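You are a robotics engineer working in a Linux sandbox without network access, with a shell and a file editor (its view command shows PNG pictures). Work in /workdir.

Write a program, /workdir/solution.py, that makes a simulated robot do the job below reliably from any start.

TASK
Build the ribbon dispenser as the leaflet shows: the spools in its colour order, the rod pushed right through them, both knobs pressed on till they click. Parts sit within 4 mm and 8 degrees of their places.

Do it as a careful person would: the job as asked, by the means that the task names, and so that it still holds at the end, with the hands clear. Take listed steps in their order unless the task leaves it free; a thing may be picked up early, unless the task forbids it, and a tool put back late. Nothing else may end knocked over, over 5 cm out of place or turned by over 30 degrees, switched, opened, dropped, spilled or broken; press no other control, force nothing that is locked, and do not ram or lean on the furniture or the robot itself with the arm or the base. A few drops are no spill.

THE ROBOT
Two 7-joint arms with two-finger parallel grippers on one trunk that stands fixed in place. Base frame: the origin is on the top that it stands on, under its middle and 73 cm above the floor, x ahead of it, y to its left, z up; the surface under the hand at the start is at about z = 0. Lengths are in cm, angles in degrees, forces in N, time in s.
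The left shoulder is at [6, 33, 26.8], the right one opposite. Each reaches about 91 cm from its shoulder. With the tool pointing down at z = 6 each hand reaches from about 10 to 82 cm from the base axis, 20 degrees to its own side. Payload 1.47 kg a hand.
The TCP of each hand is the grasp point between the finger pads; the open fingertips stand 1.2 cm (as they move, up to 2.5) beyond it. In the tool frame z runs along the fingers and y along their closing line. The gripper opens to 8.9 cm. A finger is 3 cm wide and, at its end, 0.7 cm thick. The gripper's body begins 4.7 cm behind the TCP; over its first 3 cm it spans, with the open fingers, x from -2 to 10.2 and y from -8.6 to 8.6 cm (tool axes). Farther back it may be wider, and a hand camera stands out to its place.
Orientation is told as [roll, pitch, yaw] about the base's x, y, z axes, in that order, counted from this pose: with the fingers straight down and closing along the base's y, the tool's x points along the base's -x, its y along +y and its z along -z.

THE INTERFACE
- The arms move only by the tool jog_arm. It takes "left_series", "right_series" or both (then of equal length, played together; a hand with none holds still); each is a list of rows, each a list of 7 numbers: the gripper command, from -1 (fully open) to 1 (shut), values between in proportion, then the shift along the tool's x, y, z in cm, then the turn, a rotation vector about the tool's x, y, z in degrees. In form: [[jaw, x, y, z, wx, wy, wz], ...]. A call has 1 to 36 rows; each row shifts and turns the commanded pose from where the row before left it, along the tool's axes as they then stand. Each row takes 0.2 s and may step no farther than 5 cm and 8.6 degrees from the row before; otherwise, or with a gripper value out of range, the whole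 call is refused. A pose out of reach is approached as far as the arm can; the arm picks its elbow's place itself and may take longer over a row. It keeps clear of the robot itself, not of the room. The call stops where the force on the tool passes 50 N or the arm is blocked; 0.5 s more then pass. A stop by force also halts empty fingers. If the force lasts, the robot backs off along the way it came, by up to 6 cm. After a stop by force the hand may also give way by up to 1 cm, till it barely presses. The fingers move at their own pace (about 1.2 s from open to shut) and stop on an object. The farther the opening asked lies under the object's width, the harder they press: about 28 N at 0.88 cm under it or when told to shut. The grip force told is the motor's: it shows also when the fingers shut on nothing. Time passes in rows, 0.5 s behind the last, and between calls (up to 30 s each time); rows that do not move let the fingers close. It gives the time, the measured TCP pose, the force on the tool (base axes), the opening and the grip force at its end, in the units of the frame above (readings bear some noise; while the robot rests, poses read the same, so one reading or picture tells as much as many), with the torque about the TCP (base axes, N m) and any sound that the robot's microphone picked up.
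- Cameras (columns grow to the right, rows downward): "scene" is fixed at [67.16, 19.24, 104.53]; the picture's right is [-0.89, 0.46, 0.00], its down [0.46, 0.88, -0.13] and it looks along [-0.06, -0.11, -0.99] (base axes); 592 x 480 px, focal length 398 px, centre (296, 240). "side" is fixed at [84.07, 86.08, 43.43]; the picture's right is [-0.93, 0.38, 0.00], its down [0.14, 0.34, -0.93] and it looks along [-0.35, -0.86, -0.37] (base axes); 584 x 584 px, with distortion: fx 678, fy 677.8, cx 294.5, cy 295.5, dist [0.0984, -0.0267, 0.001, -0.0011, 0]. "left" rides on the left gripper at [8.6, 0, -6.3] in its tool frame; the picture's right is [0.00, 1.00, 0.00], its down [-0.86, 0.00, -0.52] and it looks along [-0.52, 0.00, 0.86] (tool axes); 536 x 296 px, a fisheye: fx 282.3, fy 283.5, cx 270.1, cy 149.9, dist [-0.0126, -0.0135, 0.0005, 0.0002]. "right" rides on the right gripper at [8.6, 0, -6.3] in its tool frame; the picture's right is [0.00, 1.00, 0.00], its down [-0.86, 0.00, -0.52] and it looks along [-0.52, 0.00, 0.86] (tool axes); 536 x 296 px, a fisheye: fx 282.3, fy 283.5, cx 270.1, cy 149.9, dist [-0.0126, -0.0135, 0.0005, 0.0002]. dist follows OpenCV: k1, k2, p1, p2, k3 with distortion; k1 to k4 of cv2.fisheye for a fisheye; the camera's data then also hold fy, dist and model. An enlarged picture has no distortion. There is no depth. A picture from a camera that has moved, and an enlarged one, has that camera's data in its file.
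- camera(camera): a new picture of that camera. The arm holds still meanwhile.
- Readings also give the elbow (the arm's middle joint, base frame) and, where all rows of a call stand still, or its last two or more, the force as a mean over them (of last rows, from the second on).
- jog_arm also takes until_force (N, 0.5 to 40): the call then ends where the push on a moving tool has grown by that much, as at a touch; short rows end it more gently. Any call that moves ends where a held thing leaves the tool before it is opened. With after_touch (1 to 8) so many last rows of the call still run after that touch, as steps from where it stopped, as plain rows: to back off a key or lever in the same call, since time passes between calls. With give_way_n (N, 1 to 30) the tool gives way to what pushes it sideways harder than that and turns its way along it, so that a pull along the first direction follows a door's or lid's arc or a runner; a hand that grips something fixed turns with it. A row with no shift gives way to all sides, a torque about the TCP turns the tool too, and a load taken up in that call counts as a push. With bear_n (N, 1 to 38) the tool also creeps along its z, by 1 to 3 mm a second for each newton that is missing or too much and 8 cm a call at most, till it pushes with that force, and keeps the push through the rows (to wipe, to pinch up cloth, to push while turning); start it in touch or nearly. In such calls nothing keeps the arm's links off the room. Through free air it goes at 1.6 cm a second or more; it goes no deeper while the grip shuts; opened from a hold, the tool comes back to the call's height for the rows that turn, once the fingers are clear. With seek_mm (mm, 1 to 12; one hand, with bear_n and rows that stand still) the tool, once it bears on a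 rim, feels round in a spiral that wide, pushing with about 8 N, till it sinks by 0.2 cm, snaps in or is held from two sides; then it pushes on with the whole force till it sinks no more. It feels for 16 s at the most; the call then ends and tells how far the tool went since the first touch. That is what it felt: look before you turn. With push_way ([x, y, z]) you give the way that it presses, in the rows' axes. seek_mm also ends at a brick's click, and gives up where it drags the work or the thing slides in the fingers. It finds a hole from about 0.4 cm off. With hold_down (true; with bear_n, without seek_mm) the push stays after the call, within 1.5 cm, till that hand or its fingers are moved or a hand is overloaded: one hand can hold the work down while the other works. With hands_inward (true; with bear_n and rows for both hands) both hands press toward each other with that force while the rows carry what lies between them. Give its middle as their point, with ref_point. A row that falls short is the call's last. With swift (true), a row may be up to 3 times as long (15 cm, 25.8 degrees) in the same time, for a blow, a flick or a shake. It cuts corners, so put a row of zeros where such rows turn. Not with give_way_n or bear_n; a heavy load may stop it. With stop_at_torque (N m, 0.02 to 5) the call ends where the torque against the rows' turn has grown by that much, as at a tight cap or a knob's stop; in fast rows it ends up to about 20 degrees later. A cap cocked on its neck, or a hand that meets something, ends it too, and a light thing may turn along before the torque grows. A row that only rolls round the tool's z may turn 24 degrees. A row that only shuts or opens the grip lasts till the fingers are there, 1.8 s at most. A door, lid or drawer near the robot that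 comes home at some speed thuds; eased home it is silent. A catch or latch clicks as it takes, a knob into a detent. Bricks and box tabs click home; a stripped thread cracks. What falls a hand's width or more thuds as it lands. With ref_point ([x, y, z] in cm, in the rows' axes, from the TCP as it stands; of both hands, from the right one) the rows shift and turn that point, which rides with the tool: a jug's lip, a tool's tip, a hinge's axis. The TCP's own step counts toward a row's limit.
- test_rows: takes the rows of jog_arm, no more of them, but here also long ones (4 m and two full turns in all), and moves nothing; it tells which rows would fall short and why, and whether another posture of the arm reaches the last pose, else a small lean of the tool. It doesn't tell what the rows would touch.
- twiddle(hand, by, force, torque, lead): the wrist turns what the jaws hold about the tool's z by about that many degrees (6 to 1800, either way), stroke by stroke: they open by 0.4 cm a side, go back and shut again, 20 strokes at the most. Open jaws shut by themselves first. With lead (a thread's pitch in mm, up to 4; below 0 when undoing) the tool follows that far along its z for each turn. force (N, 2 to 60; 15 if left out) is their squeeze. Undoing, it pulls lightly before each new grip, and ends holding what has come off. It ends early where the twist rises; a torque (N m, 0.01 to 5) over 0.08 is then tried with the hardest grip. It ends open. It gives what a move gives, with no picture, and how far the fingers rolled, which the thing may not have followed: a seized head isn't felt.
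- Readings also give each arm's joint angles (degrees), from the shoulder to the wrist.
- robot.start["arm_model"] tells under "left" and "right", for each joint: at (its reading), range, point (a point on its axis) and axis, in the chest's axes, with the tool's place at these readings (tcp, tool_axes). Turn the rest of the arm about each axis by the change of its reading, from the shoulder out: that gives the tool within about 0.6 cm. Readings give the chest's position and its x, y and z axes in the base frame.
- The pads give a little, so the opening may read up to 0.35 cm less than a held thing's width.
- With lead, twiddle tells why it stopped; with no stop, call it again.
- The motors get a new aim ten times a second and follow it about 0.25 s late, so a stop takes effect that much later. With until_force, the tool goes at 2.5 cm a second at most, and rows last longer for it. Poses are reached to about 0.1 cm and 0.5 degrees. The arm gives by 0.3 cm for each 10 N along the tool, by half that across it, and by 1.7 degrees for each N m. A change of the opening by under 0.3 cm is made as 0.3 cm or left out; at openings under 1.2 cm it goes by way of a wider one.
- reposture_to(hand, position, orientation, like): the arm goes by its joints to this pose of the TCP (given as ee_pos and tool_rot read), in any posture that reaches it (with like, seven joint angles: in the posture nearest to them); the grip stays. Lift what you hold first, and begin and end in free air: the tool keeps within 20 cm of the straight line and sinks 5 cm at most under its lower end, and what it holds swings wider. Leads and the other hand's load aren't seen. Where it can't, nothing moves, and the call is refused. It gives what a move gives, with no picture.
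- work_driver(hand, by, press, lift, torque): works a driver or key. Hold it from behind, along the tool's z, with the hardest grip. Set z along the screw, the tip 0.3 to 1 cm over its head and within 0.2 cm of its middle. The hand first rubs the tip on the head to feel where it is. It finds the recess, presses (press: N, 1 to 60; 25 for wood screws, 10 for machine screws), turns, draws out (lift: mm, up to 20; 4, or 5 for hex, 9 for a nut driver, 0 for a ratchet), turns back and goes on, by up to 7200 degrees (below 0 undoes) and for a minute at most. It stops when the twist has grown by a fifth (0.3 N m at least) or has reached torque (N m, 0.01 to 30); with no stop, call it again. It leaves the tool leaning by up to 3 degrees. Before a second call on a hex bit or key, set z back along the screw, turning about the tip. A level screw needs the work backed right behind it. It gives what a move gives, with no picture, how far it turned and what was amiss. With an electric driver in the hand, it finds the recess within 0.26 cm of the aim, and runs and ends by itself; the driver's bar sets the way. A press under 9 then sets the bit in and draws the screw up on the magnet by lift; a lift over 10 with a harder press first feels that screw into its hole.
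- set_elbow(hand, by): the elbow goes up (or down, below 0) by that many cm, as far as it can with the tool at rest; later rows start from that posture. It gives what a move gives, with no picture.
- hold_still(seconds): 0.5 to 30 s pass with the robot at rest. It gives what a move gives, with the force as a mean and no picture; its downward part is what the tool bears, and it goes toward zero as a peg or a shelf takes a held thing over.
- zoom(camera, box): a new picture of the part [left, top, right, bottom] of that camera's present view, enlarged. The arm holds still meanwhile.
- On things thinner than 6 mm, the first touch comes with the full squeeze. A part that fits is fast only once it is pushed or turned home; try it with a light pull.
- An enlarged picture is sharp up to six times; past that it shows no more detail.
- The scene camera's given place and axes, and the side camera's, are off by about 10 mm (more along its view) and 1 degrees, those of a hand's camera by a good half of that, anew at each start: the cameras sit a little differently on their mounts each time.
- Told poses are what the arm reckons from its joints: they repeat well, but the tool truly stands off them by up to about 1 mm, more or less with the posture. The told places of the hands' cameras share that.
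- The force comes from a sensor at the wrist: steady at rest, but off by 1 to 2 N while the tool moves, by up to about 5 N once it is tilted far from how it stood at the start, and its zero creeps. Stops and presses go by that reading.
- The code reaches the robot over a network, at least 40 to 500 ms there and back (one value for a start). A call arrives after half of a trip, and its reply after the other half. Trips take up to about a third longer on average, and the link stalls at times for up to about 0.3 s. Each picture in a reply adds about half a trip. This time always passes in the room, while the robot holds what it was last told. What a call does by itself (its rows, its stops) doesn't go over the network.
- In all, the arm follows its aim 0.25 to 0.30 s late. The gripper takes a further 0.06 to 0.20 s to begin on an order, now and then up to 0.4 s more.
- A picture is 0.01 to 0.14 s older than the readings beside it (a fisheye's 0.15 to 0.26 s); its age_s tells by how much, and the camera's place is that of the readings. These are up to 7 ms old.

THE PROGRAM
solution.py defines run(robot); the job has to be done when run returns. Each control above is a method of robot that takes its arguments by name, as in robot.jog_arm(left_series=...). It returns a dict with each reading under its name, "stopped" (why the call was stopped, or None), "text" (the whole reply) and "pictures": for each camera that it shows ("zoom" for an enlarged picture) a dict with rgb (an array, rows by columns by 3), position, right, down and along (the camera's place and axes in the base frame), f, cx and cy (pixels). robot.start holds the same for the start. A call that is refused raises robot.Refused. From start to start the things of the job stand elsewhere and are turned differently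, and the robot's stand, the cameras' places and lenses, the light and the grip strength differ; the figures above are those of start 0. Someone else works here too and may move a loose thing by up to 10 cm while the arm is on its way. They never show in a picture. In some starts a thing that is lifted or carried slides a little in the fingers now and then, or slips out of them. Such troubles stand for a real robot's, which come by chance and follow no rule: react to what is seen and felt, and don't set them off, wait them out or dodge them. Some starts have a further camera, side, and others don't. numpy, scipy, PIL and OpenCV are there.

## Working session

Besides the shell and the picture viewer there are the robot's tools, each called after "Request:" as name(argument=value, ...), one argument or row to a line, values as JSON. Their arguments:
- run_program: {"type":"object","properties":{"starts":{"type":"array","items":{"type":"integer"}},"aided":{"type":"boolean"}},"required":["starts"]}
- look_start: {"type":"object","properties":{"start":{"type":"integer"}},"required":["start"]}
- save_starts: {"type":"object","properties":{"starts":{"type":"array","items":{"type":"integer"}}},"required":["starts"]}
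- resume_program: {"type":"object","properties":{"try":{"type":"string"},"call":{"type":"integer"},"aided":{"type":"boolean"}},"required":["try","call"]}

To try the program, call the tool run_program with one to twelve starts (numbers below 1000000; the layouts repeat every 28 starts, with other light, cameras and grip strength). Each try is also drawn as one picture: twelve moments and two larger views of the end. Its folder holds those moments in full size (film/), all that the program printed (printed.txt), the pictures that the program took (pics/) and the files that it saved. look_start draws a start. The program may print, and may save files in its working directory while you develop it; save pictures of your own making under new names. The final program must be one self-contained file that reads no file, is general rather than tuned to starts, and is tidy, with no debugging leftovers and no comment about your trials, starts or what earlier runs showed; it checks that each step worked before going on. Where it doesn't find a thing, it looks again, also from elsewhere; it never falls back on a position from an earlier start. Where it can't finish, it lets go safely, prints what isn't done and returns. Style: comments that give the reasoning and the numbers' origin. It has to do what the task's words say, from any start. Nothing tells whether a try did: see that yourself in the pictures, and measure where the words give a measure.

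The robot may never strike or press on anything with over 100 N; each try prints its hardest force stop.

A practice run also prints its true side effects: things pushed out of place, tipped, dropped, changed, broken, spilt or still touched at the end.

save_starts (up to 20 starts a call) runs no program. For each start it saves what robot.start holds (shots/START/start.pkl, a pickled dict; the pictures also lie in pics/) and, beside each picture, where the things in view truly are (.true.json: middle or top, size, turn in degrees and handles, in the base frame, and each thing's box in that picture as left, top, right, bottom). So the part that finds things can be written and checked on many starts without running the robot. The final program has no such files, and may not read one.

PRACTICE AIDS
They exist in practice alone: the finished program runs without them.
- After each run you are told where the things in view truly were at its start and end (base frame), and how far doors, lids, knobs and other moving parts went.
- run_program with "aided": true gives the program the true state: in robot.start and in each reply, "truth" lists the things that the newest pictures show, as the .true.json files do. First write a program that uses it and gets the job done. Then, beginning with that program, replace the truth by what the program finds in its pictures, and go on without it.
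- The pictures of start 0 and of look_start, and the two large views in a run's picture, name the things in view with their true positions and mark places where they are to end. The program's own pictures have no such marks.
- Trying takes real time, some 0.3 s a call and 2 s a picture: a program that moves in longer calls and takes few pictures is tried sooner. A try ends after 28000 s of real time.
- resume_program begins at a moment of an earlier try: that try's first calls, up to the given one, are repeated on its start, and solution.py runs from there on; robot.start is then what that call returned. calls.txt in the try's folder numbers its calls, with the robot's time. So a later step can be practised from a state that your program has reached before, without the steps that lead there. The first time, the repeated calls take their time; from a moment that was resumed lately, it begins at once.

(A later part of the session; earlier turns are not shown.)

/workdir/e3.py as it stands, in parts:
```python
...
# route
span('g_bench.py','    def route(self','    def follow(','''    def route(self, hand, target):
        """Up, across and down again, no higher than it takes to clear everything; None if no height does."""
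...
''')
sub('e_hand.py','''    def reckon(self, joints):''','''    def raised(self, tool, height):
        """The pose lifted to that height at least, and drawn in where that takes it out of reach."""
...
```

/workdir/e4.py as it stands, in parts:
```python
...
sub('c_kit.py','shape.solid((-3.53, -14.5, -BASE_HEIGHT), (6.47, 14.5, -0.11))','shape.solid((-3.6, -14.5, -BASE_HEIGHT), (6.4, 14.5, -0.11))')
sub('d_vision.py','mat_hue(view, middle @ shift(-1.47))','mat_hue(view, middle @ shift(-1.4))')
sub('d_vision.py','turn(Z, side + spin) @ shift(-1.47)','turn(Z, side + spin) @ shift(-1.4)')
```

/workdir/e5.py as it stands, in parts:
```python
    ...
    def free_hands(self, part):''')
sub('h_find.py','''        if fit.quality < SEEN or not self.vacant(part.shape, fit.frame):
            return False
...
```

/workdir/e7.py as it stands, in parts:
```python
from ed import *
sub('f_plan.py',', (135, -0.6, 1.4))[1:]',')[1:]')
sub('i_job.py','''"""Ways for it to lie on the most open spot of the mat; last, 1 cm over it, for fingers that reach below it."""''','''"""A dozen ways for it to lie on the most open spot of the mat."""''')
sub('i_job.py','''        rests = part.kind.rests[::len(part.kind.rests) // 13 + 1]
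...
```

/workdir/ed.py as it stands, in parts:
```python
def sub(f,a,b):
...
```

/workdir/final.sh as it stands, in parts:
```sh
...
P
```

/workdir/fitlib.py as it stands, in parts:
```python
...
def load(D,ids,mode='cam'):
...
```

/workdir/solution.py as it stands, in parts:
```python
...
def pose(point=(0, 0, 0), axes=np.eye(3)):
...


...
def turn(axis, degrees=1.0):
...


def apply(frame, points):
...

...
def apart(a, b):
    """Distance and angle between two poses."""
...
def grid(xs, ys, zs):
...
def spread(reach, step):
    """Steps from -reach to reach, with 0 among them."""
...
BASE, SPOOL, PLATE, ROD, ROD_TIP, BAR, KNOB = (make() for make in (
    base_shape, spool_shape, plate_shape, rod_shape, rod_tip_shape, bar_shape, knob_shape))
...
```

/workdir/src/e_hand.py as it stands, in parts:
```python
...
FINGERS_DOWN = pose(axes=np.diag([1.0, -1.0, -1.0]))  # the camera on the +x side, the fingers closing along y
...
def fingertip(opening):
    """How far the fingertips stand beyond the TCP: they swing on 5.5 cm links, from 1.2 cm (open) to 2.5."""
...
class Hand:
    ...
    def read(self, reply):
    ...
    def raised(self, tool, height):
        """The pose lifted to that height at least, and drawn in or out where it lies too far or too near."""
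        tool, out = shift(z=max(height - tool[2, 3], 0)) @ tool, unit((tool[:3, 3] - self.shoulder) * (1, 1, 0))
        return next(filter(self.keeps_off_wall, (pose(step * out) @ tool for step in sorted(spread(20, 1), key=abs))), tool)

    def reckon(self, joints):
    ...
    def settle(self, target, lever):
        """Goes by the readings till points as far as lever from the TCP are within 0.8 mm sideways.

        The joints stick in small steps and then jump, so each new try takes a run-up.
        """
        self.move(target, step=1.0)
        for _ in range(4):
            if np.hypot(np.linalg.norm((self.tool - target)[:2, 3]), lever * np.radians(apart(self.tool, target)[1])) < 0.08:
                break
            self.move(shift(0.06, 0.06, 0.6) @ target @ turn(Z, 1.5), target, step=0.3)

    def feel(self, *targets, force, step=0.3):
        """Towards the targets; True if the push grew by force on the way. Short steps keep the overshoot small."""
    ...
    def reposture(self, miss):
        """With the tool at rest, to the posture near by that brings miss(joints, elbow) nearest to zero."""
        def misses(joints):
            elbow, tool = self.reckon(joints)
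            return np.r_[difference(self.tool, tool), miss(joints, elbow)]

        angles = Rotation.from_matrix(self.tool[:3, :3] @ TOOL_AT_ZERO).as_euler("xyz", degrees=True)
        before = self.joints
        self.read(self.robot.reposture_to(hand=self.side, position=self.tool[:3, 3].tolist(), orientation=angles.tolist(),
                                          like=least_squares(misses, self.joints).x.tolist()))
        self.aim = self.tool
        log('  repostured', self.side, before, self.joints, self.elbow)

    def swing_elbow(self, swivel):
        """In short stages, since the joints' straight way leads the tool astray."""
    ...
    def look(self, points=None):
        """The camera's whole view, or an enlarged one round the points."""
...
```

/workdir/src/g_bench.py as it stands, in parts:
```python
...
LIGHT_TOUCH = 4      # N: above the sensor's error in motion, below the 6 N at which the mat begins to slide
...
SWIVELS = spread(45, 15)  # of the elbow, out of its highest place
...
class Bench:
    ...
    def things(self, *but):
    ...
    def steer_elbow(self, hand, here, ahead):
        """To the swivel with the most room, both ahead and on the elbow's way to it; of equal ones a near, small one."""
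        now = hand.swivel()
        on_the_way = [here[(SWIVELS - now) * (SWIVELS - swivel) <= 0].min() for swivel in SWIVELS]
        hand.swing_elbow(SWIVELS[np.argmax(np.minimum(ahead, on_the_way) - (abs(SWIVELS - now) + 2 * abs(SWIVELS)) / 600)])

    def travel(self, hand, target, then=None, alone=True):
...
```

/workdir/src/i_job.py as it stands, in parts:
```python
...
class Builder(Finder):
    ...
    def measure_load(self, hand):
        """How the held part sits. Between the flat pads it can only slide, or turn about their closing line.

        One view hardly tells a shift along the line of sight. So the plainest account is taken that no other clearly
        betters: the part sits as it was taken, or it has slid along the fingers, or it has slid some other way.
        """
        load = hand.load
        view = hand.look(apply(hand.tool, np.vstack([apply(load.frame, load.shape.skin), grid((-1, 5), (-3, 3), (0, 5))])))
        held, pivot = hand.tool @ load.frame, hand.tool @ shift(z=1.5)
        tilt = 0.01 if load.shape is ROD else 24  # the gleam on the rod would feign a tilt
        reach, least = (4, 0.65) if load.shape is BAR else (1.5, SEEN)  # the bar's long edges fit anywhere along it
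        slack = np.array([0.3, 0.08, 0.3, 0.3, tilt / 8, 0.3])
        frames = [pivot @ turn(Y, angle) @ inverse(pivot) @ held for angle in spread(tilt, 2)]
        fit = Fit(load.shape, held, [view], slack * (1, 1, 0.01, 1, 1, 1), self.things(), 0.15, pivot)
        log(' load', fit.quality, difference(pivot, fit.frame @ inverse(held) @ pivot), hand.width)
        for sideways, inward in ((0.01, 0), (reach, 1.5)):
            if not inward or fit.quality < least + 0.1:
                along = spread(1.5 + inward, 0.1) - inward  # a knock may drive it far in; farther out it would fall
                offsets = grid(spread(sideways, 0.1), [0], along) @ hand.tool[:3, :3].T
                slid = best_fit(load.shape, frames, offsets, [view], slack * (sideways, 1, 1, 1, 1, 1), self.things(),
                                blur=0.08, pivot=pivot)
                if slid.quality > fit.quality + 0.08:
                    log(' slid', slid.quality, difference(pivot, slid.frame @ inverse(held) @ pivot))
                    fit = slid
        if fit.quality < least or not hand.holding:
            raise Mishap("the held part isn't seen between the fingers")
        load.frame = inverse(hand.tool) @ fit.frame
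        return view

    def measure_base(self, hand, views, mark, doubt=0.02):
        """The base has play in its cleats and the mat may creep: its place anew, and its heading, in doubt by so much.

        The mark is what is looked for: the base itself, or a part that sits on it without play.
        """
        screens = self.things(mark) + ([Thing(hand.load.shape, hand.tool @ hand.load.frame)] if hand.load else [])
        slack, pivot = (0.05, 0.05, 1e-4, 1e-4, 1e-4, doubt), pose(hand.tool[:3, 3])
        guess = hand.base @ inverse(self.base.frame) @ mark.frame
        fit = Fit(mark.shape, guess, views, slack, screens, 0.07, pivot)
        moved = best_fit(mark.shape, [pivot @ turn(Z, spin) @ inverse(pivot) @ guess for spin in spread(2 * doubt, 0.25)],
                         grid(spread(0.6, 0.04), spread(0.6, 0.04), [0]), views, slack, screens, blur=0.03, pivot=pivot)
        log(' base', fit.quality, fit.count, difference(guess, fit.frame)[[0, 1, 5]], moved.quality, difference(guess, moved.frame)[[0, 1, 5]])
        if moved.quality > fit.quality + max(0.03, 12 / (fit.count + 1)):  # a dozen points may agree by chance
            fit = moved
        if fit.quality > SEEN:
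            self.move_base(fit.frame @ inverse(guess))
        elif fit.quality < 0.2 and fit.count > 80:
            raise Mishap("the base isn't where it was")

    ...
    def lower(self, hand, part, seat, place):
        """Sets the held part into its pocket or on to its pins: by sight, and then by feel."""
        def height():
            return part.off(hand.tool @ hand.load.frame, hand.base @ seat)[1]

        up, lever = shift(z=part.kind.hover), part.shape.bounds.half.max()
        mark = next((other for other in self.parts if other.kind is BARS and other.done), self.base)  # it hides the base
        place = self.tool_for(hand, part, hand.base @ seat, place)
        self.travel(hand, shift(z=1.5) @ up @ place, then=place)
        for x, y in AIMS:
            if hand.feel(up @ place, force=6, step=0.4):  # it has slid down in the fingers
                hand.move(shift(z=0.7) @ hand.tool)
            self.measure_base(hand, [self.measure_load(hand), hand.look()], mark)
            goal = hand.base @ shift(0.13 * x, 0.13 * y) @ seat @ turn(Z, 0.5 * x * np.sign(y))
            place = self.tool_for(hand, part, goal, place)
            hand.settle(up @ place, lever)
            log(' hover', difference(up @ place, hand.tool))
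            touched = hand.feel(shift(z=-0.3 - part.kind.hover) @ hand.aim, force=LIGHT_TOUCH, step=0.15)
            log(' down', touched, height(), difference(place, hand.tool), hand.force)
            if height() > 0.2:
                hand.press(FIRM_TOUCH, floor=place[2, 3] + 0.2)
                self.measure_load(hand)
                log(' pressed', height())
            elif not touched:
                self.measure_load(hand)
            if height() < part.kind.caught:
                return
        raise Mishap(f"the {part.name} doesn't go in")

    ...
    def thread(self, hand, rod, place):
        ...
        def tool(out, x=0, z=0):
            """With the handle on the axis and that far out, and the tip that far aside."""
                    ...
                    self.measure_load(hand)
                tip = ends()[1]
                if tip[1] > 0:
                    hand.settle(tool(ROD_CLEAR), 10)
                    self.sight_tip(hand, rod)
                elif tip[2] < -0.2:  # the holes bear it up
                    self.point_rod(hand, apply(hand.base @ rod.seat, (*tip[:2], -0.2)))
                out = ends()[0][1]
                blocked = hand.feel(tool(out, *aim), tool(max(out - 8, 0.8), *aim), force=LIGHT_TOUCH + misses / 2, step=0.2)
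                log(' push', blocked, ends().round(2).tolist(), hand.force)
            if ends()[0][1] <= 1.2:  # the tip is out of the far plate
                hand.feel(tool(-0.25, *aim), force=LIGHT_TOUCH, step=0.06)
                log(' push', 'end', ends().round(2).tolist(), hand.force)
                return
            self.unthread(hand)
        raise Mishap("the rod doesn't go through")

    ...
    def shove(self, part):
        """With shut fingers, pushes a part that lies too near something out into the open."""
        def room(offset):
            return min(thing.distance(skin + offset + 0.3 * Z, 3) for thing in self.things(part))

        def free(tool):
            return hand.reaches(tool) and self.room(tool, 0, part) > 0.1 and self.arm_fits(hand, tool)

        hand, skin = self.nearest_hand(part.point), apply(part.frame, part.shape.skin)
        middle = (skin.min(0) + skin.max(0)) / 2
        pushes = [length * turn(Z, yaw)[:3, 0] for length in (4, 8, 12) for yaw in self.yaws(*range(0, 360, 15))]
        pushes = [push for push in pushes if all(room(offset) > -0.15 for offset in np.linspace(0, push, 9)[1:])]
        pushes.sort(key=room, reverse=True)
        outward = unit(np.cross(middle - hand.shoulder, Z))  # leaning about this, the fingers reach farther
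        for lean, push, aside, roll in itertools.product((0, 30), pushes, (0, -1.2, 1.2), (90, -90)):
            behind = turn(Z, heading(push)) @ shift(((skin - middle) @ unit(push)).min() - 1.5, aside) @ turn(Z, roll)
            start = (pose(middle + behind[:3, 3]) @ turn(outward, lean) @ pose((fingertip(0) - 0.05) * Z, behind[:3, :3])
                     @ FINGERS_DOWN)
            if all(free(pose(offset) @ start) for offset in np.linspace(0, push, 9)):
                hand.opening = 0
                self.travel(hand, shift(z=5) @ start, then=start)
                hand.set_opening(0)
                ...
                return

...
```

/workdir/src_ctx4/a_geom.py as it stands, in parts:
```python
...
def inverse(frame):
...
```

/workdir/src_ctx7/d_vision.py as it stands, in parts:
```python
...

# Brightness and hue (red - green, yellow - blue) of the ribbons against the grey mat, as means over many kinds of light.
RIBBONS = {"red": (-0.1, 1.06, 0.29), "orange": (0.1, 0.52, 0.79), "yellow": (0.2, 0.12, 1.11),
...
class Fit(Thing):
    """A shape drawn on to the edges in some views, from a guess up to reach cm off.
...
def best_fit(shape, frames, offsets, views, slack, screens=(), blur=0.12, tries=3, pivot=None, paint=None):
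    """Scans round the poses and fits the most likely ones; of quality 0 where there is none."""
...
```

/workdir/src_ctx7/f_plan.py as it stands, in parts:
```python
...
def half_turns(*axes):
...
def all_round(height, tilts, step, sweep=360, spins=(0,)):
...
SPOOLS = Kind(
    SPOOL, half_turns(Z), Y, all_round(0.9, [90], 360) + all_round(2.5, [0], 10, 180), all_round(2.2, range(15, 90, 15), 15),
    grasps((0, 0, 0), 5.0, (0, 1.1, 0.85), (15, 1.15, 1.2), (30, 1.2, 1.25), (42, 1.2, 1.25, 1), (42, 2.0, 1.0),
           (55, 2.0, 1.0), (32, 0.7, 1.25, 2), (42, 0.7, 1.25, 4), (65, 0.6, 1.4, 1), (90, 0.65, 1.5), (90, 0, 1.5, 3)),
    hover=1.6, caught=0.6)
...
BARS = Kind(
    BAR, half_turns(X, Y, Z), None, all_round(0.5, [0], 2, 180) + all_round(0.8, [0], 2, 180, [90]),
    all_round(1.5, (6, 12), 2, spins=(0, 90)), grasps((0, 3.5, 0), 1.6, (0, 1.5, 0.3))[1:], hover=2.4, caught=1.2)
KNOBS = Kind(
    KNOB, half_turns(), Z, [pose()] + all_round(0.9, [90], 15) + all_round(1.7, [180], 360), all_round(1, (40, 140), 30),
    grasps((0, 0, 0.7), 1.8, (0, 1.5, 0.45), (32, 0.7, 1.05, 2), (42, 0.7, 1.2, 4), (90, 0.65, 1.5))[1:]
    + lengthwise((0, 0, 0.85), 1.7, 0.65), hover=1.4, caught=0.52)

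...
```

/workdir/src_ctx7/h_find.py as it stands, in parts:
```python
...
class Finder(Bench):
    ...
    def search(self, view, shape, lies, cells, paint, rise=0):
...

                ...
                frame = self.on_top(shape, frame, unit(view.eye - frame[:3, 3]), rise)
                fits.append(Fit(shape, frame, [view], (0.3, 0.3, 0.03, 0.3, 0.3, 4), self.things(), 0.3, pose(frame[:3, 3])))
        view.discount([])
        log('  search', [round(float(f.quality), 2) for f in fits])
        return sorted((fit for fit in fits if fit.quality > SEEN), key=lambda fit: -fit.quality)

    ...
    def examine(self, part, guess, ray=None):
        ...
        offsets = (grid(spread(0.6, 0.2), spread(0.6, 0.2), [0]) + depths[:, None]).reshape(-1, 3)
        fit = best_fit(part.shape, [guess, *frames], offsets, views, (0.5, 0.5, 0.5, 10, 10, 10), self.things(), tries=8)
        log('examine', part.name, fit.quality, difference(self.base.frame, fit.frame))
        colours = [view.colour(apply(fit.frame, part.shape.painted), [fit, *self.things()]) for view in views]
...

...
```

```bash
cd /workdir && cp -r src src_ctx8 && cat > e8.py <<'E'
from ed import sub
sub('d_vision.py',"# Brightness and hue (red - green, yellow - blue) of the ribbons against the grey mat, as means over many kinds of light.",
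"# Brightness and hue (red - green, yellow - blue) of the ribbons against the grey mat, in light of a middling kind.")
sub('e_hand.py',"""        return next(filter(self.keeps_off_wall, (pose(step * out) @ tool for step in sorted(spread(20, 1), key=abs))), tool)
""","""        tools = (pose(step * out) @ tool for step in sorted(spread(20, 1), key=abs))
        return next(filter(self.keeps_off_wall, tools), tool)
""")
sub('e_hand.py',"""            if np.hypot(np.linalg.norm((self.tool - target)[:2, 3]), lever * np.radians(apart(self.tool, target)[1])) < 0.08:
""","""            aside, turned = np.linalg.norm((self.tool - target)[:2, 3]), apart(self.tool, target)[1]
            if np.hypot(aside, lever * np.radians(turned)) < 0.08:
""")
sub('e_hand.py',"""        self.read(self.robot.reposture_to(hand=self.side, position=self.tool[:3, 3].tolist(), orientation=angles.tolist(),
                                          like=least_squares(misses, self.joints).x.tolist()))
""","""        like = least_squares(misses, self.joints).x
        self.read(self.robot.reposture_to(hand=self.side, position=self.tool[:3, 3].tolist(),
                                          orientation=angles.tolist(), like=like.tolist()))
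""")
sub('f_plan.py',"""    SPOOL, half_turns(Z), Y, all_round(0.9, [90], 360) + all_round(2.5, [0], 10, 180), all_round(2.2, range(15, 90, 15), 15),
""","""    SPOOL, half_turns(Z), Y, all_round(0.9, [90], 360) + all_round(2.5, [0], 10, 180),
    all_round(2.2, range(15, 90, 15), 15),
""")
sub('f_plan.py',"""    KNOB, half_turns(), Z, [pose()] + all_round(0.9, [90], 15) + all_round(1.7, [180], 360), all_round(1, (40, 140), 30),
""","""    KNOB, half_turns(), Z, [pose()] + all_round(0.9, [90], 15) + all_round(1.7, [180], 360),
    all_round(1, (40, 140), 30),
""")
sub('g_bench.py','''"""To the swivel with the most room, both ahead and on the elbow's way to it; of equal ones a near, small one."""''',
'''"""To the swivel with the most room, ahead and on the elbow's way to it; of equal ones a near, small one."""''')
sub('g_bench.py',"""        hand.swing_elbow(SWIVELS[np.argmax(np.minimum(ahead, on_the_way) - (abs(SWIVELS - now) + 2 * abs(SWIVELS)) / 600)])
""","""        effort = (abs(SWIVELS - now) + 2 * abs(SWIVELS)) / 600
        hand.swing_elbow(SWIVELS[np.argmax(np.minimum(ahead, on_the_way) - effort)])
""")
sub('h_find.py',"""                fits.append(Fit(shape, frame, [view], (0.3, 0.3, 0.03, 0.3, 0.3, 4), self.things(), 0.3, pose(frame[:3, 3])))
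""","""                fits.append(Fit(shape, frame, [view], (0.3, 0.3, 0.03, 0.3, 0.3, 4), self.things(),
                                reach=0.3, pivot=pose(frame[:3, 3])))
""")
sub('h_find.py',"""        fit = best_fit(part.shape, [guess, *frames], offsets, views, (0.5, 0.5, 0.5, 10, 10, 10), self.things(), tries=8)
""","""        slack = (0.5, 0.5, 0.5, 10, 10, 10)
        fit = best_fit(part.shape, [guess, *frames], offsets, views, slack, self.things(), tries=8)
""")
sub('i_job.py',"""        load = hand.load
        view = hand.look(apply(hand.tool, np.vstack([apply(load.frame, load.shape.skin), grid((-1, 5), (-3, 3), (0, 5))])))
""","""        load, round_the_pads = hand.load, grid((-1, 5), (-3, 3), (0, 5))
        view = hand.look(apply(hand.tool, np.vstack([apply(load.frame, load.shape.skin), round_the_pads])))
""")
sub('i_job.py',"""        moved = best_fit(mark.shape, [pivot @ turn(Z, spin) @ inverse(pivot) @ guess for spin in spread(2 * doubt, 0.25)],
                         grid(spread(0.6, 0.04), spread(0.6, 0.04), [0]), views, slack, screens, blur=0.03, pivot=pivot)
""","""        frames = [pivot @ turn(Z, spin) @ inverse(pivot) @ guess for spin in spread(2 * doubt, 0.25)]
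        moved = best_fit(mark.shape, frames, grid(spread(0.6, 0.04), spread(0.6, 0.04), [0]), views, slack, screens,
                         blur=0.03, pivot=pivot)
""")
sub('i_job.py',"""        mark = next((other for other in self.parts if other.kind is BARS and other.done), self.base)  # it hides the base
""","""        # Once the bar is on, it hides the base near the pins and serves as the mark instead.
        mark = next((other for other in self.parts if other.kind is BARS and other.done), self.base)
""")
sub('i_job.py',"""                blocked = hand.feel(tool(out, *aim), tool(max(out - 8, 0.8), *aim), force=LIGHT_TOUCH + misses / 2, step=0.2)
""","""                blocked = hand.feel(tool(out, *aim), tool(max(out - 8, 0.8), *aim),
                                    force=LIGHT_TOUCH + misses / 2, step=0.2)
""")
sub('i_job.py',"""            start = (pose(middle + behind[:3, 3]) @ turn(outward, lean) @ pose((fingertip(0) - 0.05) * Z, behind[:3, :3])
                     @ FINGERS_DOWN)
""","""            start = (pose(middle + behind[:3, 3]) @ turn(outward, lean)
                     @ pose((fingertip(0) - 0.05) * Z, behind[:3, :3]) @ FINGERS_DOWN)
""")
E
python3 e8.py && ./final.sh && python3 - <<'P'
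import ast,re
t=open('/workdir/solution.py').read(); tree=ast.parse(t)
# unused top-level names, methods and locals
names=[]
for n in tree.body:
    if isinstance(n,(ast.FunctionDef,ast.ClassDef)): names.append(n.name)
    if isinstance(n,ast.ClassDef): names+= [m.name for m in n.body if isinstance(m,ast.FunctionDef)]
    if isinstance(n,ast.Assign): names+=[x.id for tg in n.targets for x in ast.walk(tg) if isinstance(x,ast.Name)]
for n in names:
    if len(re.findall(r'\b'+n+r'\b',t))<2: print('unused',n)
for f in ast.walk(tree):
    if isinstance(f,ast.FunctionDef):
        st={x.id for x in ast.walk(f) if isinstance(x,ast.Name) and isinstance(x.ctx,ast.Store)}|{a.arg for a in f.args.args}
        ld={x.id for x in ast.walk(f) if isinstance(x,ast.Name) and isinstance(x.ctx,ast.Load)}
        if st-ld-{'_','self'}: print(f.name,st-ld-{'_','self'})
P
./build.sh devlog.py
```

```text
2050 lines
```

```bash
cd /workdir && grep -c "log(" solution.py && ls runs | tail -2
```

```text
36
031_start1080
031_start1151
```

Request:
run_program(
  starts=[2025,2020,2035,2033,2019,2026,2042,2032,2043,2016,2017,2018],
)

```text
start 2025: the program ran to its end; ended at 1366 s after 717 calls; force stops 0; side effects: none; picture: runs/032_start2025/film.png
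truly, at the start (base frame, cm): dispenser end plate middle [44.0, -32.0, 4.7], turned 90.0 degrees; dispenser end plate middle [44.0, -26.0, 4.7], turned 90.0 degrees; red ribbon spool middle [57.3, -24.8, 4.0], turned 90.0 degrees; orange ribbon spool middle [57.3, 25.0, 4.0], turned 90.0 degrees; yellow ribbon spool middle [57.3, -33.2, 4.0], turned 90.0 degrees; green ribbon spool middle [57.3, 16.6, 4.0], turned 90.0 degrees; teal ribbon spool middle [57.3, -20.6, 4.0], turned 90.0 degrees; blue ribbon spool middle [57.3, 33.4, 4.0], turned 90.0 degrees; purple ribbon spool middle [57.3, -37.4, 4.0], turned 90.0 degrees; pink ribbon spool middle [57.3, 29.2, 4.0], turned 90.0 degrees; white ribbon spool middle [57.3, -29.0, 4.0], turned 90.0 degrees; black ribbon spool middle [57.3, 20.8, 4.0], turned 90.0 degrees; dispenser rod middle [53.9, -2.0, 3.1], turned 90.0 degrees; ribbon guide bar middle [60.0, -2.0, 1.6], turned 90.0 degrees; push-on knob middle [48.0, 20.0, 2.0], turned 90.0 degrees; push-on knob middle [48.0, 27.0, 2.0], turned 90.0 degrees
truly, at the end (base frame, cm): dispenser end plate middle [41.1, -14.9, 4.9], turned 90.0 degrees; dispenser end plate middle [41.1, 10.7, 4.9], turned 90.0 degrees; red ribbon spool middle [40.9, -12.7, 4.8], turned 90.0 degrees; orange ribbon spool middle [41.1, -10.4, 4.8], turned 90.0 degrees; yellow ribbon spool middle [41.0, -8.0, 4.8], turned 90.0 degrees; green ribbon spool middle [41.0, -5.7, 4.8], turned 90.0 degrees; teal ribbon spool middle [41.1, -3.3, 4.8], turned 90.0 degrees; blue ribbon spool middle [41.1, -0.9, 4.8], turned 90.0 degrees; purple ribbon spool middle [41.1, 1.4, 4.8], turned 90.0 degrees; pink ribbon spool middle [40.9, 3.8, 4.8], turned 90.0 degrees; white ribbon spool middle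 [40.9, 6.2, 4.8], turned 90.0 degrees; black ribbon spool middle [41.2, 8.5, 4.8], turned 90.0 degrees; dispenser rod middle [40.9, -1.8, 4.6], turned 90.0 degrees; ribbon guide bar middle [46.3, -2.1, 4.1], turned 90.0 degrees; push-on knob middle [46.3, -12.6, 5.5], turned 60.0 degrees; push-on knob middle [46.3, 8.4, 5.5], turned 60.0 degrees
The dispenser is built.

start 2020: the simulator could not run this start; take another

start 2035: the program ran to its end; ended at 1540 s after 699 calls; force stops 0; side effects: none; picture: runs/032_start2035/film.png
truly, at the start (base frame, cm): dispenser end plate middle [44.0, -32.0, 4.7], turned 90.0 degrees; dispenser end plate middle [44.0, -26.0, 4.7], turned 90.0 degrees; red ribbon spool middle [57.2, -24.8, 4.0], turned 90.0 degrees; orange ribbon spool middle [57.3, 25.0, 4.0], turned 90.0 degrees; yellow ribbon spool middle [57.2, -33.2, 4.0], turned 90.0 degrees; green ribbon spool middle [57.3, 16.6, 4.0], turned 90.0 degrees; teal ribbon spool middle [57.2, -20.6, 4.0], turned 90.0 degrees; blue ribbon spool middle [57.3, 33.4, 4.0], turned 90.0 degrees; purple ribbon spool middle [57.2, -37.4, 4.0], turned 90.0 degrees; pink ribbon spool middle [57.3, 29.2, 4.0], turned 90.0 degrees; white ribbon spool middle [57.2, -29.0, 4.0], turned 90.0 degrees; black ribbon spool middle [57.3, 20.8, 4.0], turned 90.0 degrees; dispenser rod middle [53.9, -2.1, 3.1], turned 90.0 degrees; ribbon guide bar middle [60.0, -2.0, 1.6], turned 90.0 degrees; push-on knob middle [48.0, 20.0, 2.0], turned 90.0 degrees; push-on knob middle [48.0, 27.0, 2.0], turned 90.0 degrees
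truly, at the end (base frame, cm): dispenser end plate middle [41.1, -14.8, 4.9], turned 90.0 degrees; dispenser end plate middle [41.2, 10.8, 4.9], turned 90.0 degrees; red ribbon spool middle [41.2, -12.7, 4.8], turned 90.0 degrees; orange ribbon spool middle [41.3, -10.3, 4.8], turned 90.0 degrees; yellow ribbon spool middle [41.2, -7.9, 4.8], turned 90.0 degrees; green ribbon spool middle [41.2, -5.6, 4.8], turned 90.0 degrees; teal ribbon spool middle [41.2, -3.2, 4.8], turned 90.0 degrees; blue ribbon spool middle [41.2, -0.8, 4.8], turned 90.0 degrees; purple ribbon spool middle [41.0, 1.6, 4.8], turned 90.0 degrees; pink ribbon spool middle [41.2, 3.9, 4.8], turned 90.0 degrees; white ribbon spool middle [41.2, 6.2, 4.8], turned 90.0 degrees; black ribbon spool middle [41.1, 8.6, 4.8], turned 90.0 degrees; dispenser rod middle [41.1, -1.6, 4.6], turned 90.0 degrees; ribbon guide bar middle [46.3, -2.1, 4.1], turned 90.0 degrees; push-on knob middle [46.3, -12.5, 5.5], turned 60.0 degrees; push-on knob middle [46.3, 8.5, 5.5], turned 60.0 degrees
The dispenser is built.

start 2033: the program ran to its end; ended at 234 s after 82 calls; force stops 0; side effects: none; picture: runs/032_start2033/film.png
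truly, at the start (base frame, cm): dispenser end plate middle [75.0, -41.0, 4.7], turned 135.0 degrees; dispenser end plate middle [70.7, -36.7, 4.7], turned 135.0 degrees; red ribbon spool middle [79.2, -26.6, 4.0], turned 135.0 degrees; orange ribbon spool middle [44.0, 8.7, 4.0], turned 135.0 degrees; yellow ribbon spool middle [85.2, -32.5, 4.0], turned 135.0 degrees; green ribbon spool middle [50.0, 2.7, 4.0], turned 135.0 degrees; teal ribbon spool middle [76.3, -23.6, 4.0], turned 135.0 degrees; blue ribbon spool middle [38.1, 14.6, 4.0], turned 135.0 degrees; purple ribbon spool middle [88.1, -35.5, 4.0], turned 135.0 degrees; pink ribbon spool middle [41.0, 11.6, 4.0], turned 135.0 degrees; white ribbon spool middle [82.2, -29.5, 4.0], turned 135.0 degrees; black ribbon spool middle [47.0, 5.7, 4.0], turned 135.0 degrees; dispenser rod middle [60.8, -12.8, 3.1], turned 135.0 degrees; ribbon guide bar middle [65.1, -8.5, 1.6], turned 135.0 degrees; push-on knob middle [41.0, -1.4, 2.0], turned 135.0 degrees; push-on knob middle [36.1, 3.5, 2.0], turned 135.0 degrees
truly, at the end (base frame, cm): dispenser end plate middle [75.0, -41.0, 4.7], turned 135.0 degrees; dispenser end plate middle [70.7, -36.7, 4.7], turned 135.0 degrees; red ribbon spool middle [79.2, -26.6, 4.0], turned 135.0 degrees; orange ribbon spool middle [44.0, 8.7, 4.0], turned 135.0 degrees; yellow ribbon spool middle [85.2, -32.5, 4.0], turned 135.0 degrees; green ribbon spool middle [50.0, 2.7, 4.0], turned 135.0 degrees; teal ribbon spool middle [76.3, -23.6, 4.0], turned 135.0 degrees; blue ribbon spool middle [38.1, 14.6, 4.0], turned 135.0 degrees; purple ribbon spool middle [88.1, -35.5, 4.0], turned 135.0 degrees; pink ribbon spool middle [41.0, 11.6, 4.0], turned 135.0 degrees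; white ribbon spool middle [82.2, -29.5, 4.0], turned 135.0 degrees; black ribbon spool middle [47.0, 5.7, 4.0], turned 135.0 degrees; dispenser rod middle [60.8, -12.8, 3.1], turned 135.0 degrees; ribbon guide bar middle [65.1, -8.5, 1.6], turned 135.0 degrees; push-on knob middle [41.0, -1.4, 2.0], turned 135.0 degrees; push-on knob middle [36.1, 3.5, 2.0], turned 135.0 degrees
Stopped: the red spool or its place is out of reach
Not done: red spool, orange spool, yellow spool, green spool, teal spool, blue spool, purple spool, pink spool, white spool, black spool, first end plate, second end plate, rod, guide bar, first knob, second knob.

start 2019: the simulator could not run this start; take another

start 2026: the program did not end by itself; ended at 55 s after 37 calls; force stops 0; side effects: none; picture: runs/032_start2026/film.png
truly, at the start (base frame, cm): dispenser end plate middle [75.0, -41.0, 4.7], turned 135.0 degrees; dispenser end plate middle [70.7, -36.7, 4.7], turned 135.0 degrees; red ribbon spool middle [79.2, -26.5, 4.0], turned 135.0 degrees; orange ribbon spool middle [44.0, 8.7, 4.0], turned 135.0 degrees; yellow ribbon spool middle [85.2, -32.5, 4.0], turned 135.0 degrees; green ribbon spool middle [50.0, 2.7, 4.0], turned 135.0 degrees; teal ribbon spool middle [76.3, -23.5, 4.0], turned 135.0 degrees; blue ribbon spool middle [38.1, 14.6, 4.0], turned 135.0 degrees; purple ribbon spool middle [88.2, -35.4, 4.0], turned 135.0 degrees; pink ribbon spool middle [41.0, 11.7, 4.0], turned 135.0 degrees; white ribbon spool middle [82.2, -29.5, 4.0], turned 135.0 degrees; black ribbon spool middle [47.0, 5.7, 4.0], turned 135.0 degrees; dispenser rod middle [60.8, -12.8, 3.1], turned 135.0 degrees; ribbon guide bar middle [65.1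, -8.5, 1.6], turned 135.0 degrees; push-on knob middle [41.0, -1.4, 2.0], turned 135.0 degrees; push-on knob middle [36.1, 3.5, 2.0], turned 135.0 degrees
truly, at the end (base frame, cm): dispenser end plate middle [75.0, -41.0, 4.7], turned 135.0 degrees; dispenser end plate middle [70.7, -36.7, 4.7], turned 135.0 degrees; red ribbon spool middle [79.2, -26.5, 4.0], turned 135.0 degrees; orange ribbon spool middle [44.0, 8.7, 4.0], turned 135.0 degrees; yellow ribbon spool middle [85.2, -32.5, 4.0], turned 135.0 degrees; green ribbon spool middle [50.0, 2.7, 4.0], turned 135.0 degrees; teal ribbon spool middle [76.3, -23.5, 4.0], turned 135.0 degrees; blue ribbon spool middle [38.1, 14.6, 4.0], turned 135.0 degrees; purple ribbon spool middle [88.2, -35.4, 4.0], turned 135.0 degrees; pink ribbon spool middle [41.0, 11.7, 4.0], turned 135.0 degrees; white ribbon spool middle [82.2, -29.5, 4.0], turned 135.0 degrees; black ribbon spool middle [47.0, 5.7, 4.0], turned 135.0 degrees; dispenser rod middle [60.8, -12.8, 3.1], turned 135.0 degrees; ribbon guide bar middle [65.1, -8.5, 1.6], turned 135.0 degrees; push-on knob middle [41.0, -1.4, 2.0], turned 135.0 degrees; push-on knob middle [36.1, 3.5, 2.0], turned 135.0 degrees

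start 2042: the simulator could not run this start; take another

start 2032: the program ran to its end; ended at 1344 s after 712 calls; force stops 0; side effects: none; picture: runs/032_start2032/film.png
truly, at the start (base frame, cm): dispenser end plate middle [44.0, -32.0, 4.7], turned 90.0 degrees; dispenser end plate middle [44.0, -26.0, 4.7], turned 90.0 degrees; red ribbon spool middle [57.2, -24.8, 4.0], turned 90.0 degrees; orange ribbon spool middle [57.3, 25.0, 4.0], turned 90.0 degrees; yellow ribbon spool middle [57.2, -33.2, 4.0], turned 90.0 degrees; green ribbon spool middle [57.3, 16.6, 4.0], turned 90.0 degrees; teal ribbon spool middle [57.2, -20.6, 4.0], turned 90.0 degrees; blue ribbon spool middle [57.3, 33.4, 4.0], turned 90.0 degrees; purple ribbon spool middle [57.2, -37.4, 4.0], turned 90.0 degrees; pink ribbon spool middle [57.3, 29.2, 4.0], turned 90.0 degrees; white ribbon spool middle [57.2, -29.0, 4.0], turned 90.0 degrees; black ribbon spool middle [57.3, 20.8, 4.0], turned 90.0 degrees; dispenser rod middle [53.9, -2.1, 3.1], turned 90.0 degrees; ribbon guide bar middle [60.0, -2.0, 1.6], turned 90.0 degrees; push-on knob middle [48.0, 20.0, 2.0], turned 90.0 degrees; push-on knob middle [48.0, 27.0, 2.0], turned 90.0 degrees
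truly, at the end (base frame, cm): dispenser end plate middle [41.2, 10.8, 4.9], turned 90.0 degrees; dispenser end plate middle [41.1, -14.8, 4.9], turned 90.0 degrees; red ribbon spool middle [40.9, -12.6, 4.8], turned 89.0 degrees; orange ribbon spool middle [41.0, -10.3, 4.8], turned 90.0 degrees; yellow ribbon spool middle [40.9, -7.9, 4.8], turned 90.0 degrees; green ribbon spool middle [41.2, -5.6, 4.8], turned 90.0 degrees; teal ribbon spool middle [41.1, -3.2, 4.8], turned 90.0 degrees; blue ribbon spool middle [41.0, -0.9, 4.8], turned 90.0 degrees; purple ribbon spool middle [41.0, 1.6, 4.8], turned 90.0 degrees; pink ribbon spool middle [41.0, 3.8, 4.8], turned 90.0 degrees; white ribbon spool middle [41.1, 6.2, 4.8], turned 90.0 degrees; black ribbon spool middle [41.0, 8.6, 4.8], turned 90.0 degrees; dispenser rod middle [41.2, -1.7, 4.6], turned 90.0 degrees; ribbon guide bar middle [46.2, -2.1, 4.1], turned 90.0 degrees; push-on knob middle [46.2, -12.5, 5.5], turned 60.0 degrees; push-on knob middle [46.3, 8.5, 5.5], turned 60.0 degrees
The dispenser is built.

start 2043: the program ran to its end; ended at 1313 s after 575 calls; force stops 0; side effects: none; picture: runs/032_start2043/film.png
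truly, at the start (base frame, cm): dispenser end plate middle [44.0, -42.0, 4.7], turned 90.0 degrees; dispenser end plate middle [44.0, -36.0, 4.7], turned 90.0 degrees; red ribbon spool middle [57.2, -34.8, 4.0], turned 90.0 degrees; orange ribbon spool middle [57.3, 15.0, 4.0], turned 90.0 degrees; yellow ribbon spool middle [57.2, -43.2, 4.0], turned 90.0 degrees; green ribbon spool middle [57.3, 6.6, 4.0], turned 90.0 degrees; teal ribbon spool middle [57.2, -30.6, 4.0], turned 90.0 degrees; blue ribbon spool middle [57.3, 23.4, 4.0], turned 90.0 degrees; purple ribbon spool middle [57.2, -47.4, 4.0], turned 90.0 degrees; pink ribbon spool middle [57.3, 19.2, 4.0], turned 90.0 degrees; white ribbon spool middle [57.2, -39.0, 4.0], turned 90.0 degrees; black ribbon spool middle [57.3, 10.8, 4.0], turned 90.0 degrees; dispenser rod middle [53.9, -12.1, 3.1], turned 90.0 degrees; ribbon guide bar middle [60.0, -12.0, 1.6], turned 90.0 degrees; push-on knob middle [48.0, 10.0, 2.0], turned 90.0 degrees; push-on knob middle [48.0, 17.0, 2.0], turned 90.0 degrees
truly, at the end (base frame, cm): dispenser end plate middle [41.0, -24.8, 4.9], turned 90.0 degrees; dispenser end plate middle [41.1, 0.8, 4.9], turned 90.0 degrees; red ribbon spool middle [41.1, -22.7, 4.8], turned 90.0 degrees; orange ribbon spool middle [40.9, -20.2, 4.8], turned 90.0 degrees; yellow ribbon spool middle [40.9, -17.9, 4.8], turned 90.0 degrees; green ribbon spool middle [41.0, -15.5, 4.8], turned 90.0 degrees; teal ribbon spool middle [41.1, -13.2, 4.8], turned 90.0 degrees; blue ribbon spool middle [40.9, -10.8, 4.8], turned 90.0 degrees; purple ribbon spool middle [41.0, -8.5, 4.8], turned 90.0 degrees; pink ribbon spool middle [40.9, -6.1, 4.8], turned 90.0 degrees; white ribbon spool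 middle [41.0, -3.8, 4.8], turned 90.0 degrees; black ribbon spool middle [41.0, -1.4, 4.8], turned 90.0 degrees; dispenser rod middle [41.1, -11.7, 4.6], turned 90.0 degrees; ribbon guide bar middle [46.2, -12.0, 4.1], turned 90.0 degrees; push-on knob middle [46.2, -22.5, 5.5], turned 61.0 degrees; push-on knob middle [46.3, -1.5, 5.5], turned 75.0 degrees
The dispenser is built.

start 2016: the program ran to its end; ended at 1149 s after 548 calls; force stops 0; side effects: none; picture: runs/032_start2016/film.png
truly, at the start (base frame, cm): dispenser end plate middle [44.0, -22.0, 4.7], turned 90.0 degrees; dispenser end plate middle [44.0, -16.0, 4.7], turned 90.0 degrees; red ribbon spool middle [57.2, -14.8, 4.0], turned 90.0 degrees; orange ribbon spool middle [57.3, 35.0, 4.0], turned 90.0 degrees; yellow ribbon spool middle [57.2, -23.2, 4.0], turned 90.0 degrees; green ribbon spool middle [57.3, 26.6, 4.0], turned 90.0 degrees; teal ribbon spool middle [57.3, -10.6, 4.0], turned 90.0 degrees; blue ribbon spool middle [57.3, 43.4, 4.0], turned 90.0 degrees; purple ribbon spool middle [57.2, -27.4, 4.0], turned 90.0 degrees; pink ribbon spool middle [57.3, 39.2, 4.0], turned 90.0 degrees; white ribbon spool middle [57.2, -19.0, 4.0], turned 90.0 degrees; black ribbon spool middle [57.3, 30.8, 4.0], turned 90.0 degrees; dispenser rod middle [53.9, 7.9, 3.1], turned 90.0 degrees; ribbon guide bar middle [60.0, 8.0, 1.6], turned 90.0 degrees; push-on knob middle [48.0, 30.0, 2.0], turned 90.0 degrees; push-on knob middle [48.0, 37.0, 2.0], turned 90.0 degrees
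truly, at the end (base frame, cm): dispenser end plate middle [41.2, -4.8, 4.9], turned 90.0 degrees; dispenser end plate middle [41.1, 20.8, 4.9], turned 90.0 degrees; red ribbon spool middle [41.1, -2.6, 4.8], turned 90.0 degrees; orange ribbon spool middle [41.2, -0.3, 4.8], turned 90.0 degrees; yellow ribbon spool middle [41.0, 2.0, 4.8], turned 90.0 degrees; green ribbon spool middle [41.1, 4.4, 4.8], turned 90.0 degrees; teal ribbon spool middle [41.0, 6.7, 4.8], turned 90.0 degrees; blue ribbon spool middle [41.0, 9.1, 4.8], turned 90.0 degrees; purple ribbon spool middle [41.1, 11.5, 4.8], turned 90.0 degrees; pink ribbon spool middle [41.2, 13.9, 4.8], turned 90.0 degrees; white ribbon spool middle [40.9, 16.2, 4.8], turned 90.0 degrees; black ribbon spool middle [40.9, 18.6, 4.8], turned 90.0 degrees; dispenser rod middle [41.2, 8.3, 4.6], turned 90.0 degrees; ribbon guide bar middle [46.3, 8.0, 4.1], turned 90.0 degrees; push-on knob middle [46.3, -2.5, 5.5], turned 60.0 degrees; push-on knob middle [46.3, 18.5, 5.5], turned 60.0 degrees
The dispenser is built.

start 2017: the program ran to its end; ended at 1346 s after 723 calls; force stops 0; side effects: none; picture: runs/032_start2017/film.png
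truly, at the start (base frame, cm): dispenser end plate middle [44.0, -32.0, 4.7], turned 90.0 degrees; dispenser end plate middle [44.0, -26.0, 4.7], turned 90.0 degrees; red ribbon spool middle [57.2, -24.8, 4.0], turned 90.0 degrees; orange ribbon spool middle [57.3, 25.0, 4.0], turned 90.0 degrees; yellow ribbon spool middle [57.2, -33.2, 4.0], turned 90.0 degrees; green ribbon spool middle [57.3, 16.6, 4.0], turned 90.0 degrees; teal ribbon spool middle [57.2, -20.6, 4.0], turned 90.0 degrees; blue ribbon spool middle [57.3, 33.4, 4.0], turned 90.0 degrees; purple ribbon spool middle [57.2, -37.4, 4.0], turned 90.0 degrees; pink ribbon spool middle [57.3, 29.2, 4.0], turned 90.0 degrees; white ribbon spool middle [57.2, -29.0, 4.0], turned 90.0 degrees; black ribbon spool middle [57.3, 20.8, 4.0], turned 90.0 degrees; dispenser rod middle [53.9, -2.1, 3.1], turned 90.0 degrees; ribbon guide bar middle [60.0, -2.0, 1.6], turned 90.0 degrees; push-on knob middle [48.0, 20.0, 2.0], turned 90.0 degrees; push-on knob middle [48.0, 27.0, 2.0], turned 90.0 degrees
truly, at the end (base frame, cm): dispenser end plate middle [41.0, -14.9, 4.9], turned 90.0 degrees; dispenser end plate middle [41.1, 10.7, 4.9], turned 90.0 degrees; red ribbon spool middle [41.0, -12.7, 4.8], turned 90.0 degrees; orange ribbon spool middle [40.9, -10.3, 4.8], turned 90.0 degrees; yellow ribbon spool middle [41.0, -7.9, 4.8], turned 90.0 degrees; green ribbon spool middle [41.1, -5.6, 4.8], turned 90.0 degrees; teal ribbon spool middle [41.0, -3.3, 4.8], turned 90.0 degrees; blue ribbon spool middle [41.1, -0.9, 4.8], turned 90.0 degrees; purple ribbon spool middle [40.9, 1.5, 4.8], turned 90.0 degrees; pink ribbon spool middle [41.1, 3.8, 4.8], turned 90.0 degrees; white ribbon spool middle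 [41.1, 6.1, 4.8], turned 90.0 degrees; black ribbon spool middle [41.0, 8.6, 4.8], turned 90.0 degrees; dispenser rod middle [41.0, -1.7, 4.6], turned 90.0 degrees; ribbon guide bar middle [46.3, -2.1, 4.1], turned 90.0 degrees; push-on knob middle [46.2, -12.6, 5.5], turned 61.0 degrees; push-on knob middle [46.3, 8.4, 5.5], turned 60.0 degrees
The dispenser is built.

start 2018: the simulator could not run this start; take another
```

```bash
cd /workdir; ls runs/032_start2026 runs/032_start2020 2>&1; cat runs/032_start2026/printed.txt; tail -5 runs/032_start2026/calls.txt | cut -c1-250; tail -5 runs/032_start2026/log.txt | cut -c1-250; cat devlog.py; free -m; dmesg 2>/dev/null | tail -5; cat /sys/fs/cgroup/memory.events /sys/fs/cgroup/memory.max /sys/fs/cgroup/memory.peak 2>/dev/null
```

```text
runs/032_start2020:
calls.pkl
log.txt
pics
printed.txt
solution.py
views.pkl

runs/032_start2026:
calls.pkl
calls.txt
film
film.png
log.txt
pics
printed.txt
solution.py
views.pkl
33 48.1 s zoom
34 52.1 s jog_arm
35 53.3 s jog_arm
36 54.6 s hold_still
37 54.9 s zoom
  repostured right [ 12.2 -11.7 -23.7 103.2  -4.6  87.7 -73.5] [ -1.2 -10.9 -12.2 103.2  -2.2  87.6 -75.7] [  5.53 -34.1   56.48]
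 view 0.8 [ 50.99 -21.5    3.67  -0.1    0.24  44.86] [-1.98  2.47  1.28]
 view 0.87 [ 51.11 -21.5    3.59   0.32   0.47  45.01] [ 0.08 -0.09 -0.08]
  repostured left [ 35.1  38.5  21.5  80.7 -14.6  63.8 -49.3] [ 49.3  36.6   1.8  81.1  -1.2  62.5 -56.7] [20.01 16.51 47.18]
 view 0.87 [ 51.87 -21.24   3.53   0.7   -0.18  45.04] [ 0.72 -0.36 -0.06]
import pickle, time, traceback
np.set_printoptions(suppress=True, precision=2, linewidth=250)
_LOG = open('log.txt', 'w')
def log(*a):
    print(*[round(float(x), 2) if isinstance(x, (float, np.floating)) else 'STOP' if 'changed by as much' in str(x) else str(x).replace('np.float64', '').replace('array', '') for x in a], file=_LOG, flush=True)
class Spy:
    def __init__(s, robot):
        s.r = robot; s.start = robot.start; s.Refused = robot.Refused; s.n = 0; s.truth = None; s.t = 0; s.pics = 0; s.wall = {}; s.f = open('calls.pkl', 'wb'); s.t0 = time.time()
    def __getattr__(s, name):
        f = getattr(s.r, name)
        def call(**k):
            t0 = time.time(); r = f(**k); s.n += 1; s.t = r.get('t', s.t)
            s.wall[name] = s.wall.get(name, 0) + time.time() - t0
            if r.get('truth'): s.truth = r['truth']
            if r.get('pictures'): s.pics += 1
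            else:
                pickle.dump((s.n, name, k, {a: b for a, b in r.items() if a not in ('pictures', 'truth')}), s.f); s.f.flush()
                extra = [l for l in r['text'].split('\n') if l.strip() and not any(l.startswith(p) for p in ('t:', 'left_', 'right_', 'chest', 'truth', 'left joints allow', 'right joints allow', 'hardest press', 'stops so far')) and 'changed by as much' not in l]
                if extra: log('   #%d' % s.n, name, ' / '.join(extra)[:300])
            return r
        return call
def save_view(view, things, name, screens=()):
    im = np.exp(view.image @ np.linalg.inv(OPPONENT.T)) - 12
    im = np.ascontiguousarray(np.clip(im * 200 / np.percentile(im, 97), 0, 255).astype(np.uint8)[..., ::-1])
    for t in things:
        P, n = view.edges(t, screens)
        for p in view.project(P): cv2.circle(im, tuple(np.round(p * 8).astype(int)), 8, (0, 255, 0), -1, cv2.LINE_AA, 3)
    cv2.imwrite(name + '.jpg', im)
_B = []
_init0 = Builder.__init__
def _init(self, robot):
    _init0(self, robot); _B.append(self)
Builder.__init__ = _init
_VF = open('views.pkl', 'wb')
def dump_state(b):
    return dict(base=b.base.frame, leaflet=[t.frame for t in b.leaflet], scene_cam=b.first_view and b.first_view.camera, away=[h.side for h in b.away],
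                holders=[([RACK.shape, PLATE_STAND.shape, ROD_RESTS.shape].index(h.shape), h.frame) for h in b.holders],
                parts=[(p.frame, p.home, p.done) for p in b.parts],
                hands=[dict(base=h.base, mount=h.mount, told_mount=h.told_mount, grey=h.grey, opening=h.opening, tool=h.tool, width=h.width,
                            load=h.load and ([SPOOL, PLATE, ROD, BAR, KNOB].index(h.load.shape), h.load.frame)) for h in b.hands])
_look0 = Hand.look
def _look(self, points=None):
    v = _look0(self, points)
    pickle.dump((self.robot.n, self.side, dump_state(_B[0])), _VF); _VF.flush()
    return v
Hand.look = _look
               total        used        free      shared  buff/cache   available
Mem:            3984         318        3717          13         145        3666
Swap:              0           0           0
```

```bash
cd /workdir && for d in runs/032_*; do echo $d; grep -E "MISHAP|END|leant" $d/log.txt | cut -c1-200; done; df -h . | tail -1
```

```text
runs/032_start2016
END 548 1149.1 [1, 1]
runs/032_start2017
END 723 1346.0 [1, 1]
runs/032_start2018
runs/032_start2019
runs/032_start2020
runs/032_start2025
END 717 1365.4 [1, 1]
runs/032_start2026
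runs/032_start2032
END 712 1343.5 [1, 1]
runs/032_start2033
END 82 233.2 [0, 0]
runs/032_start2035
END 699 1540.2 [1, 1]
runs/032_start2042
runs/032_start2043
END 575 1313.3 [0, 2]
/dev/vda        252G  5.2G   77G   7% /
```

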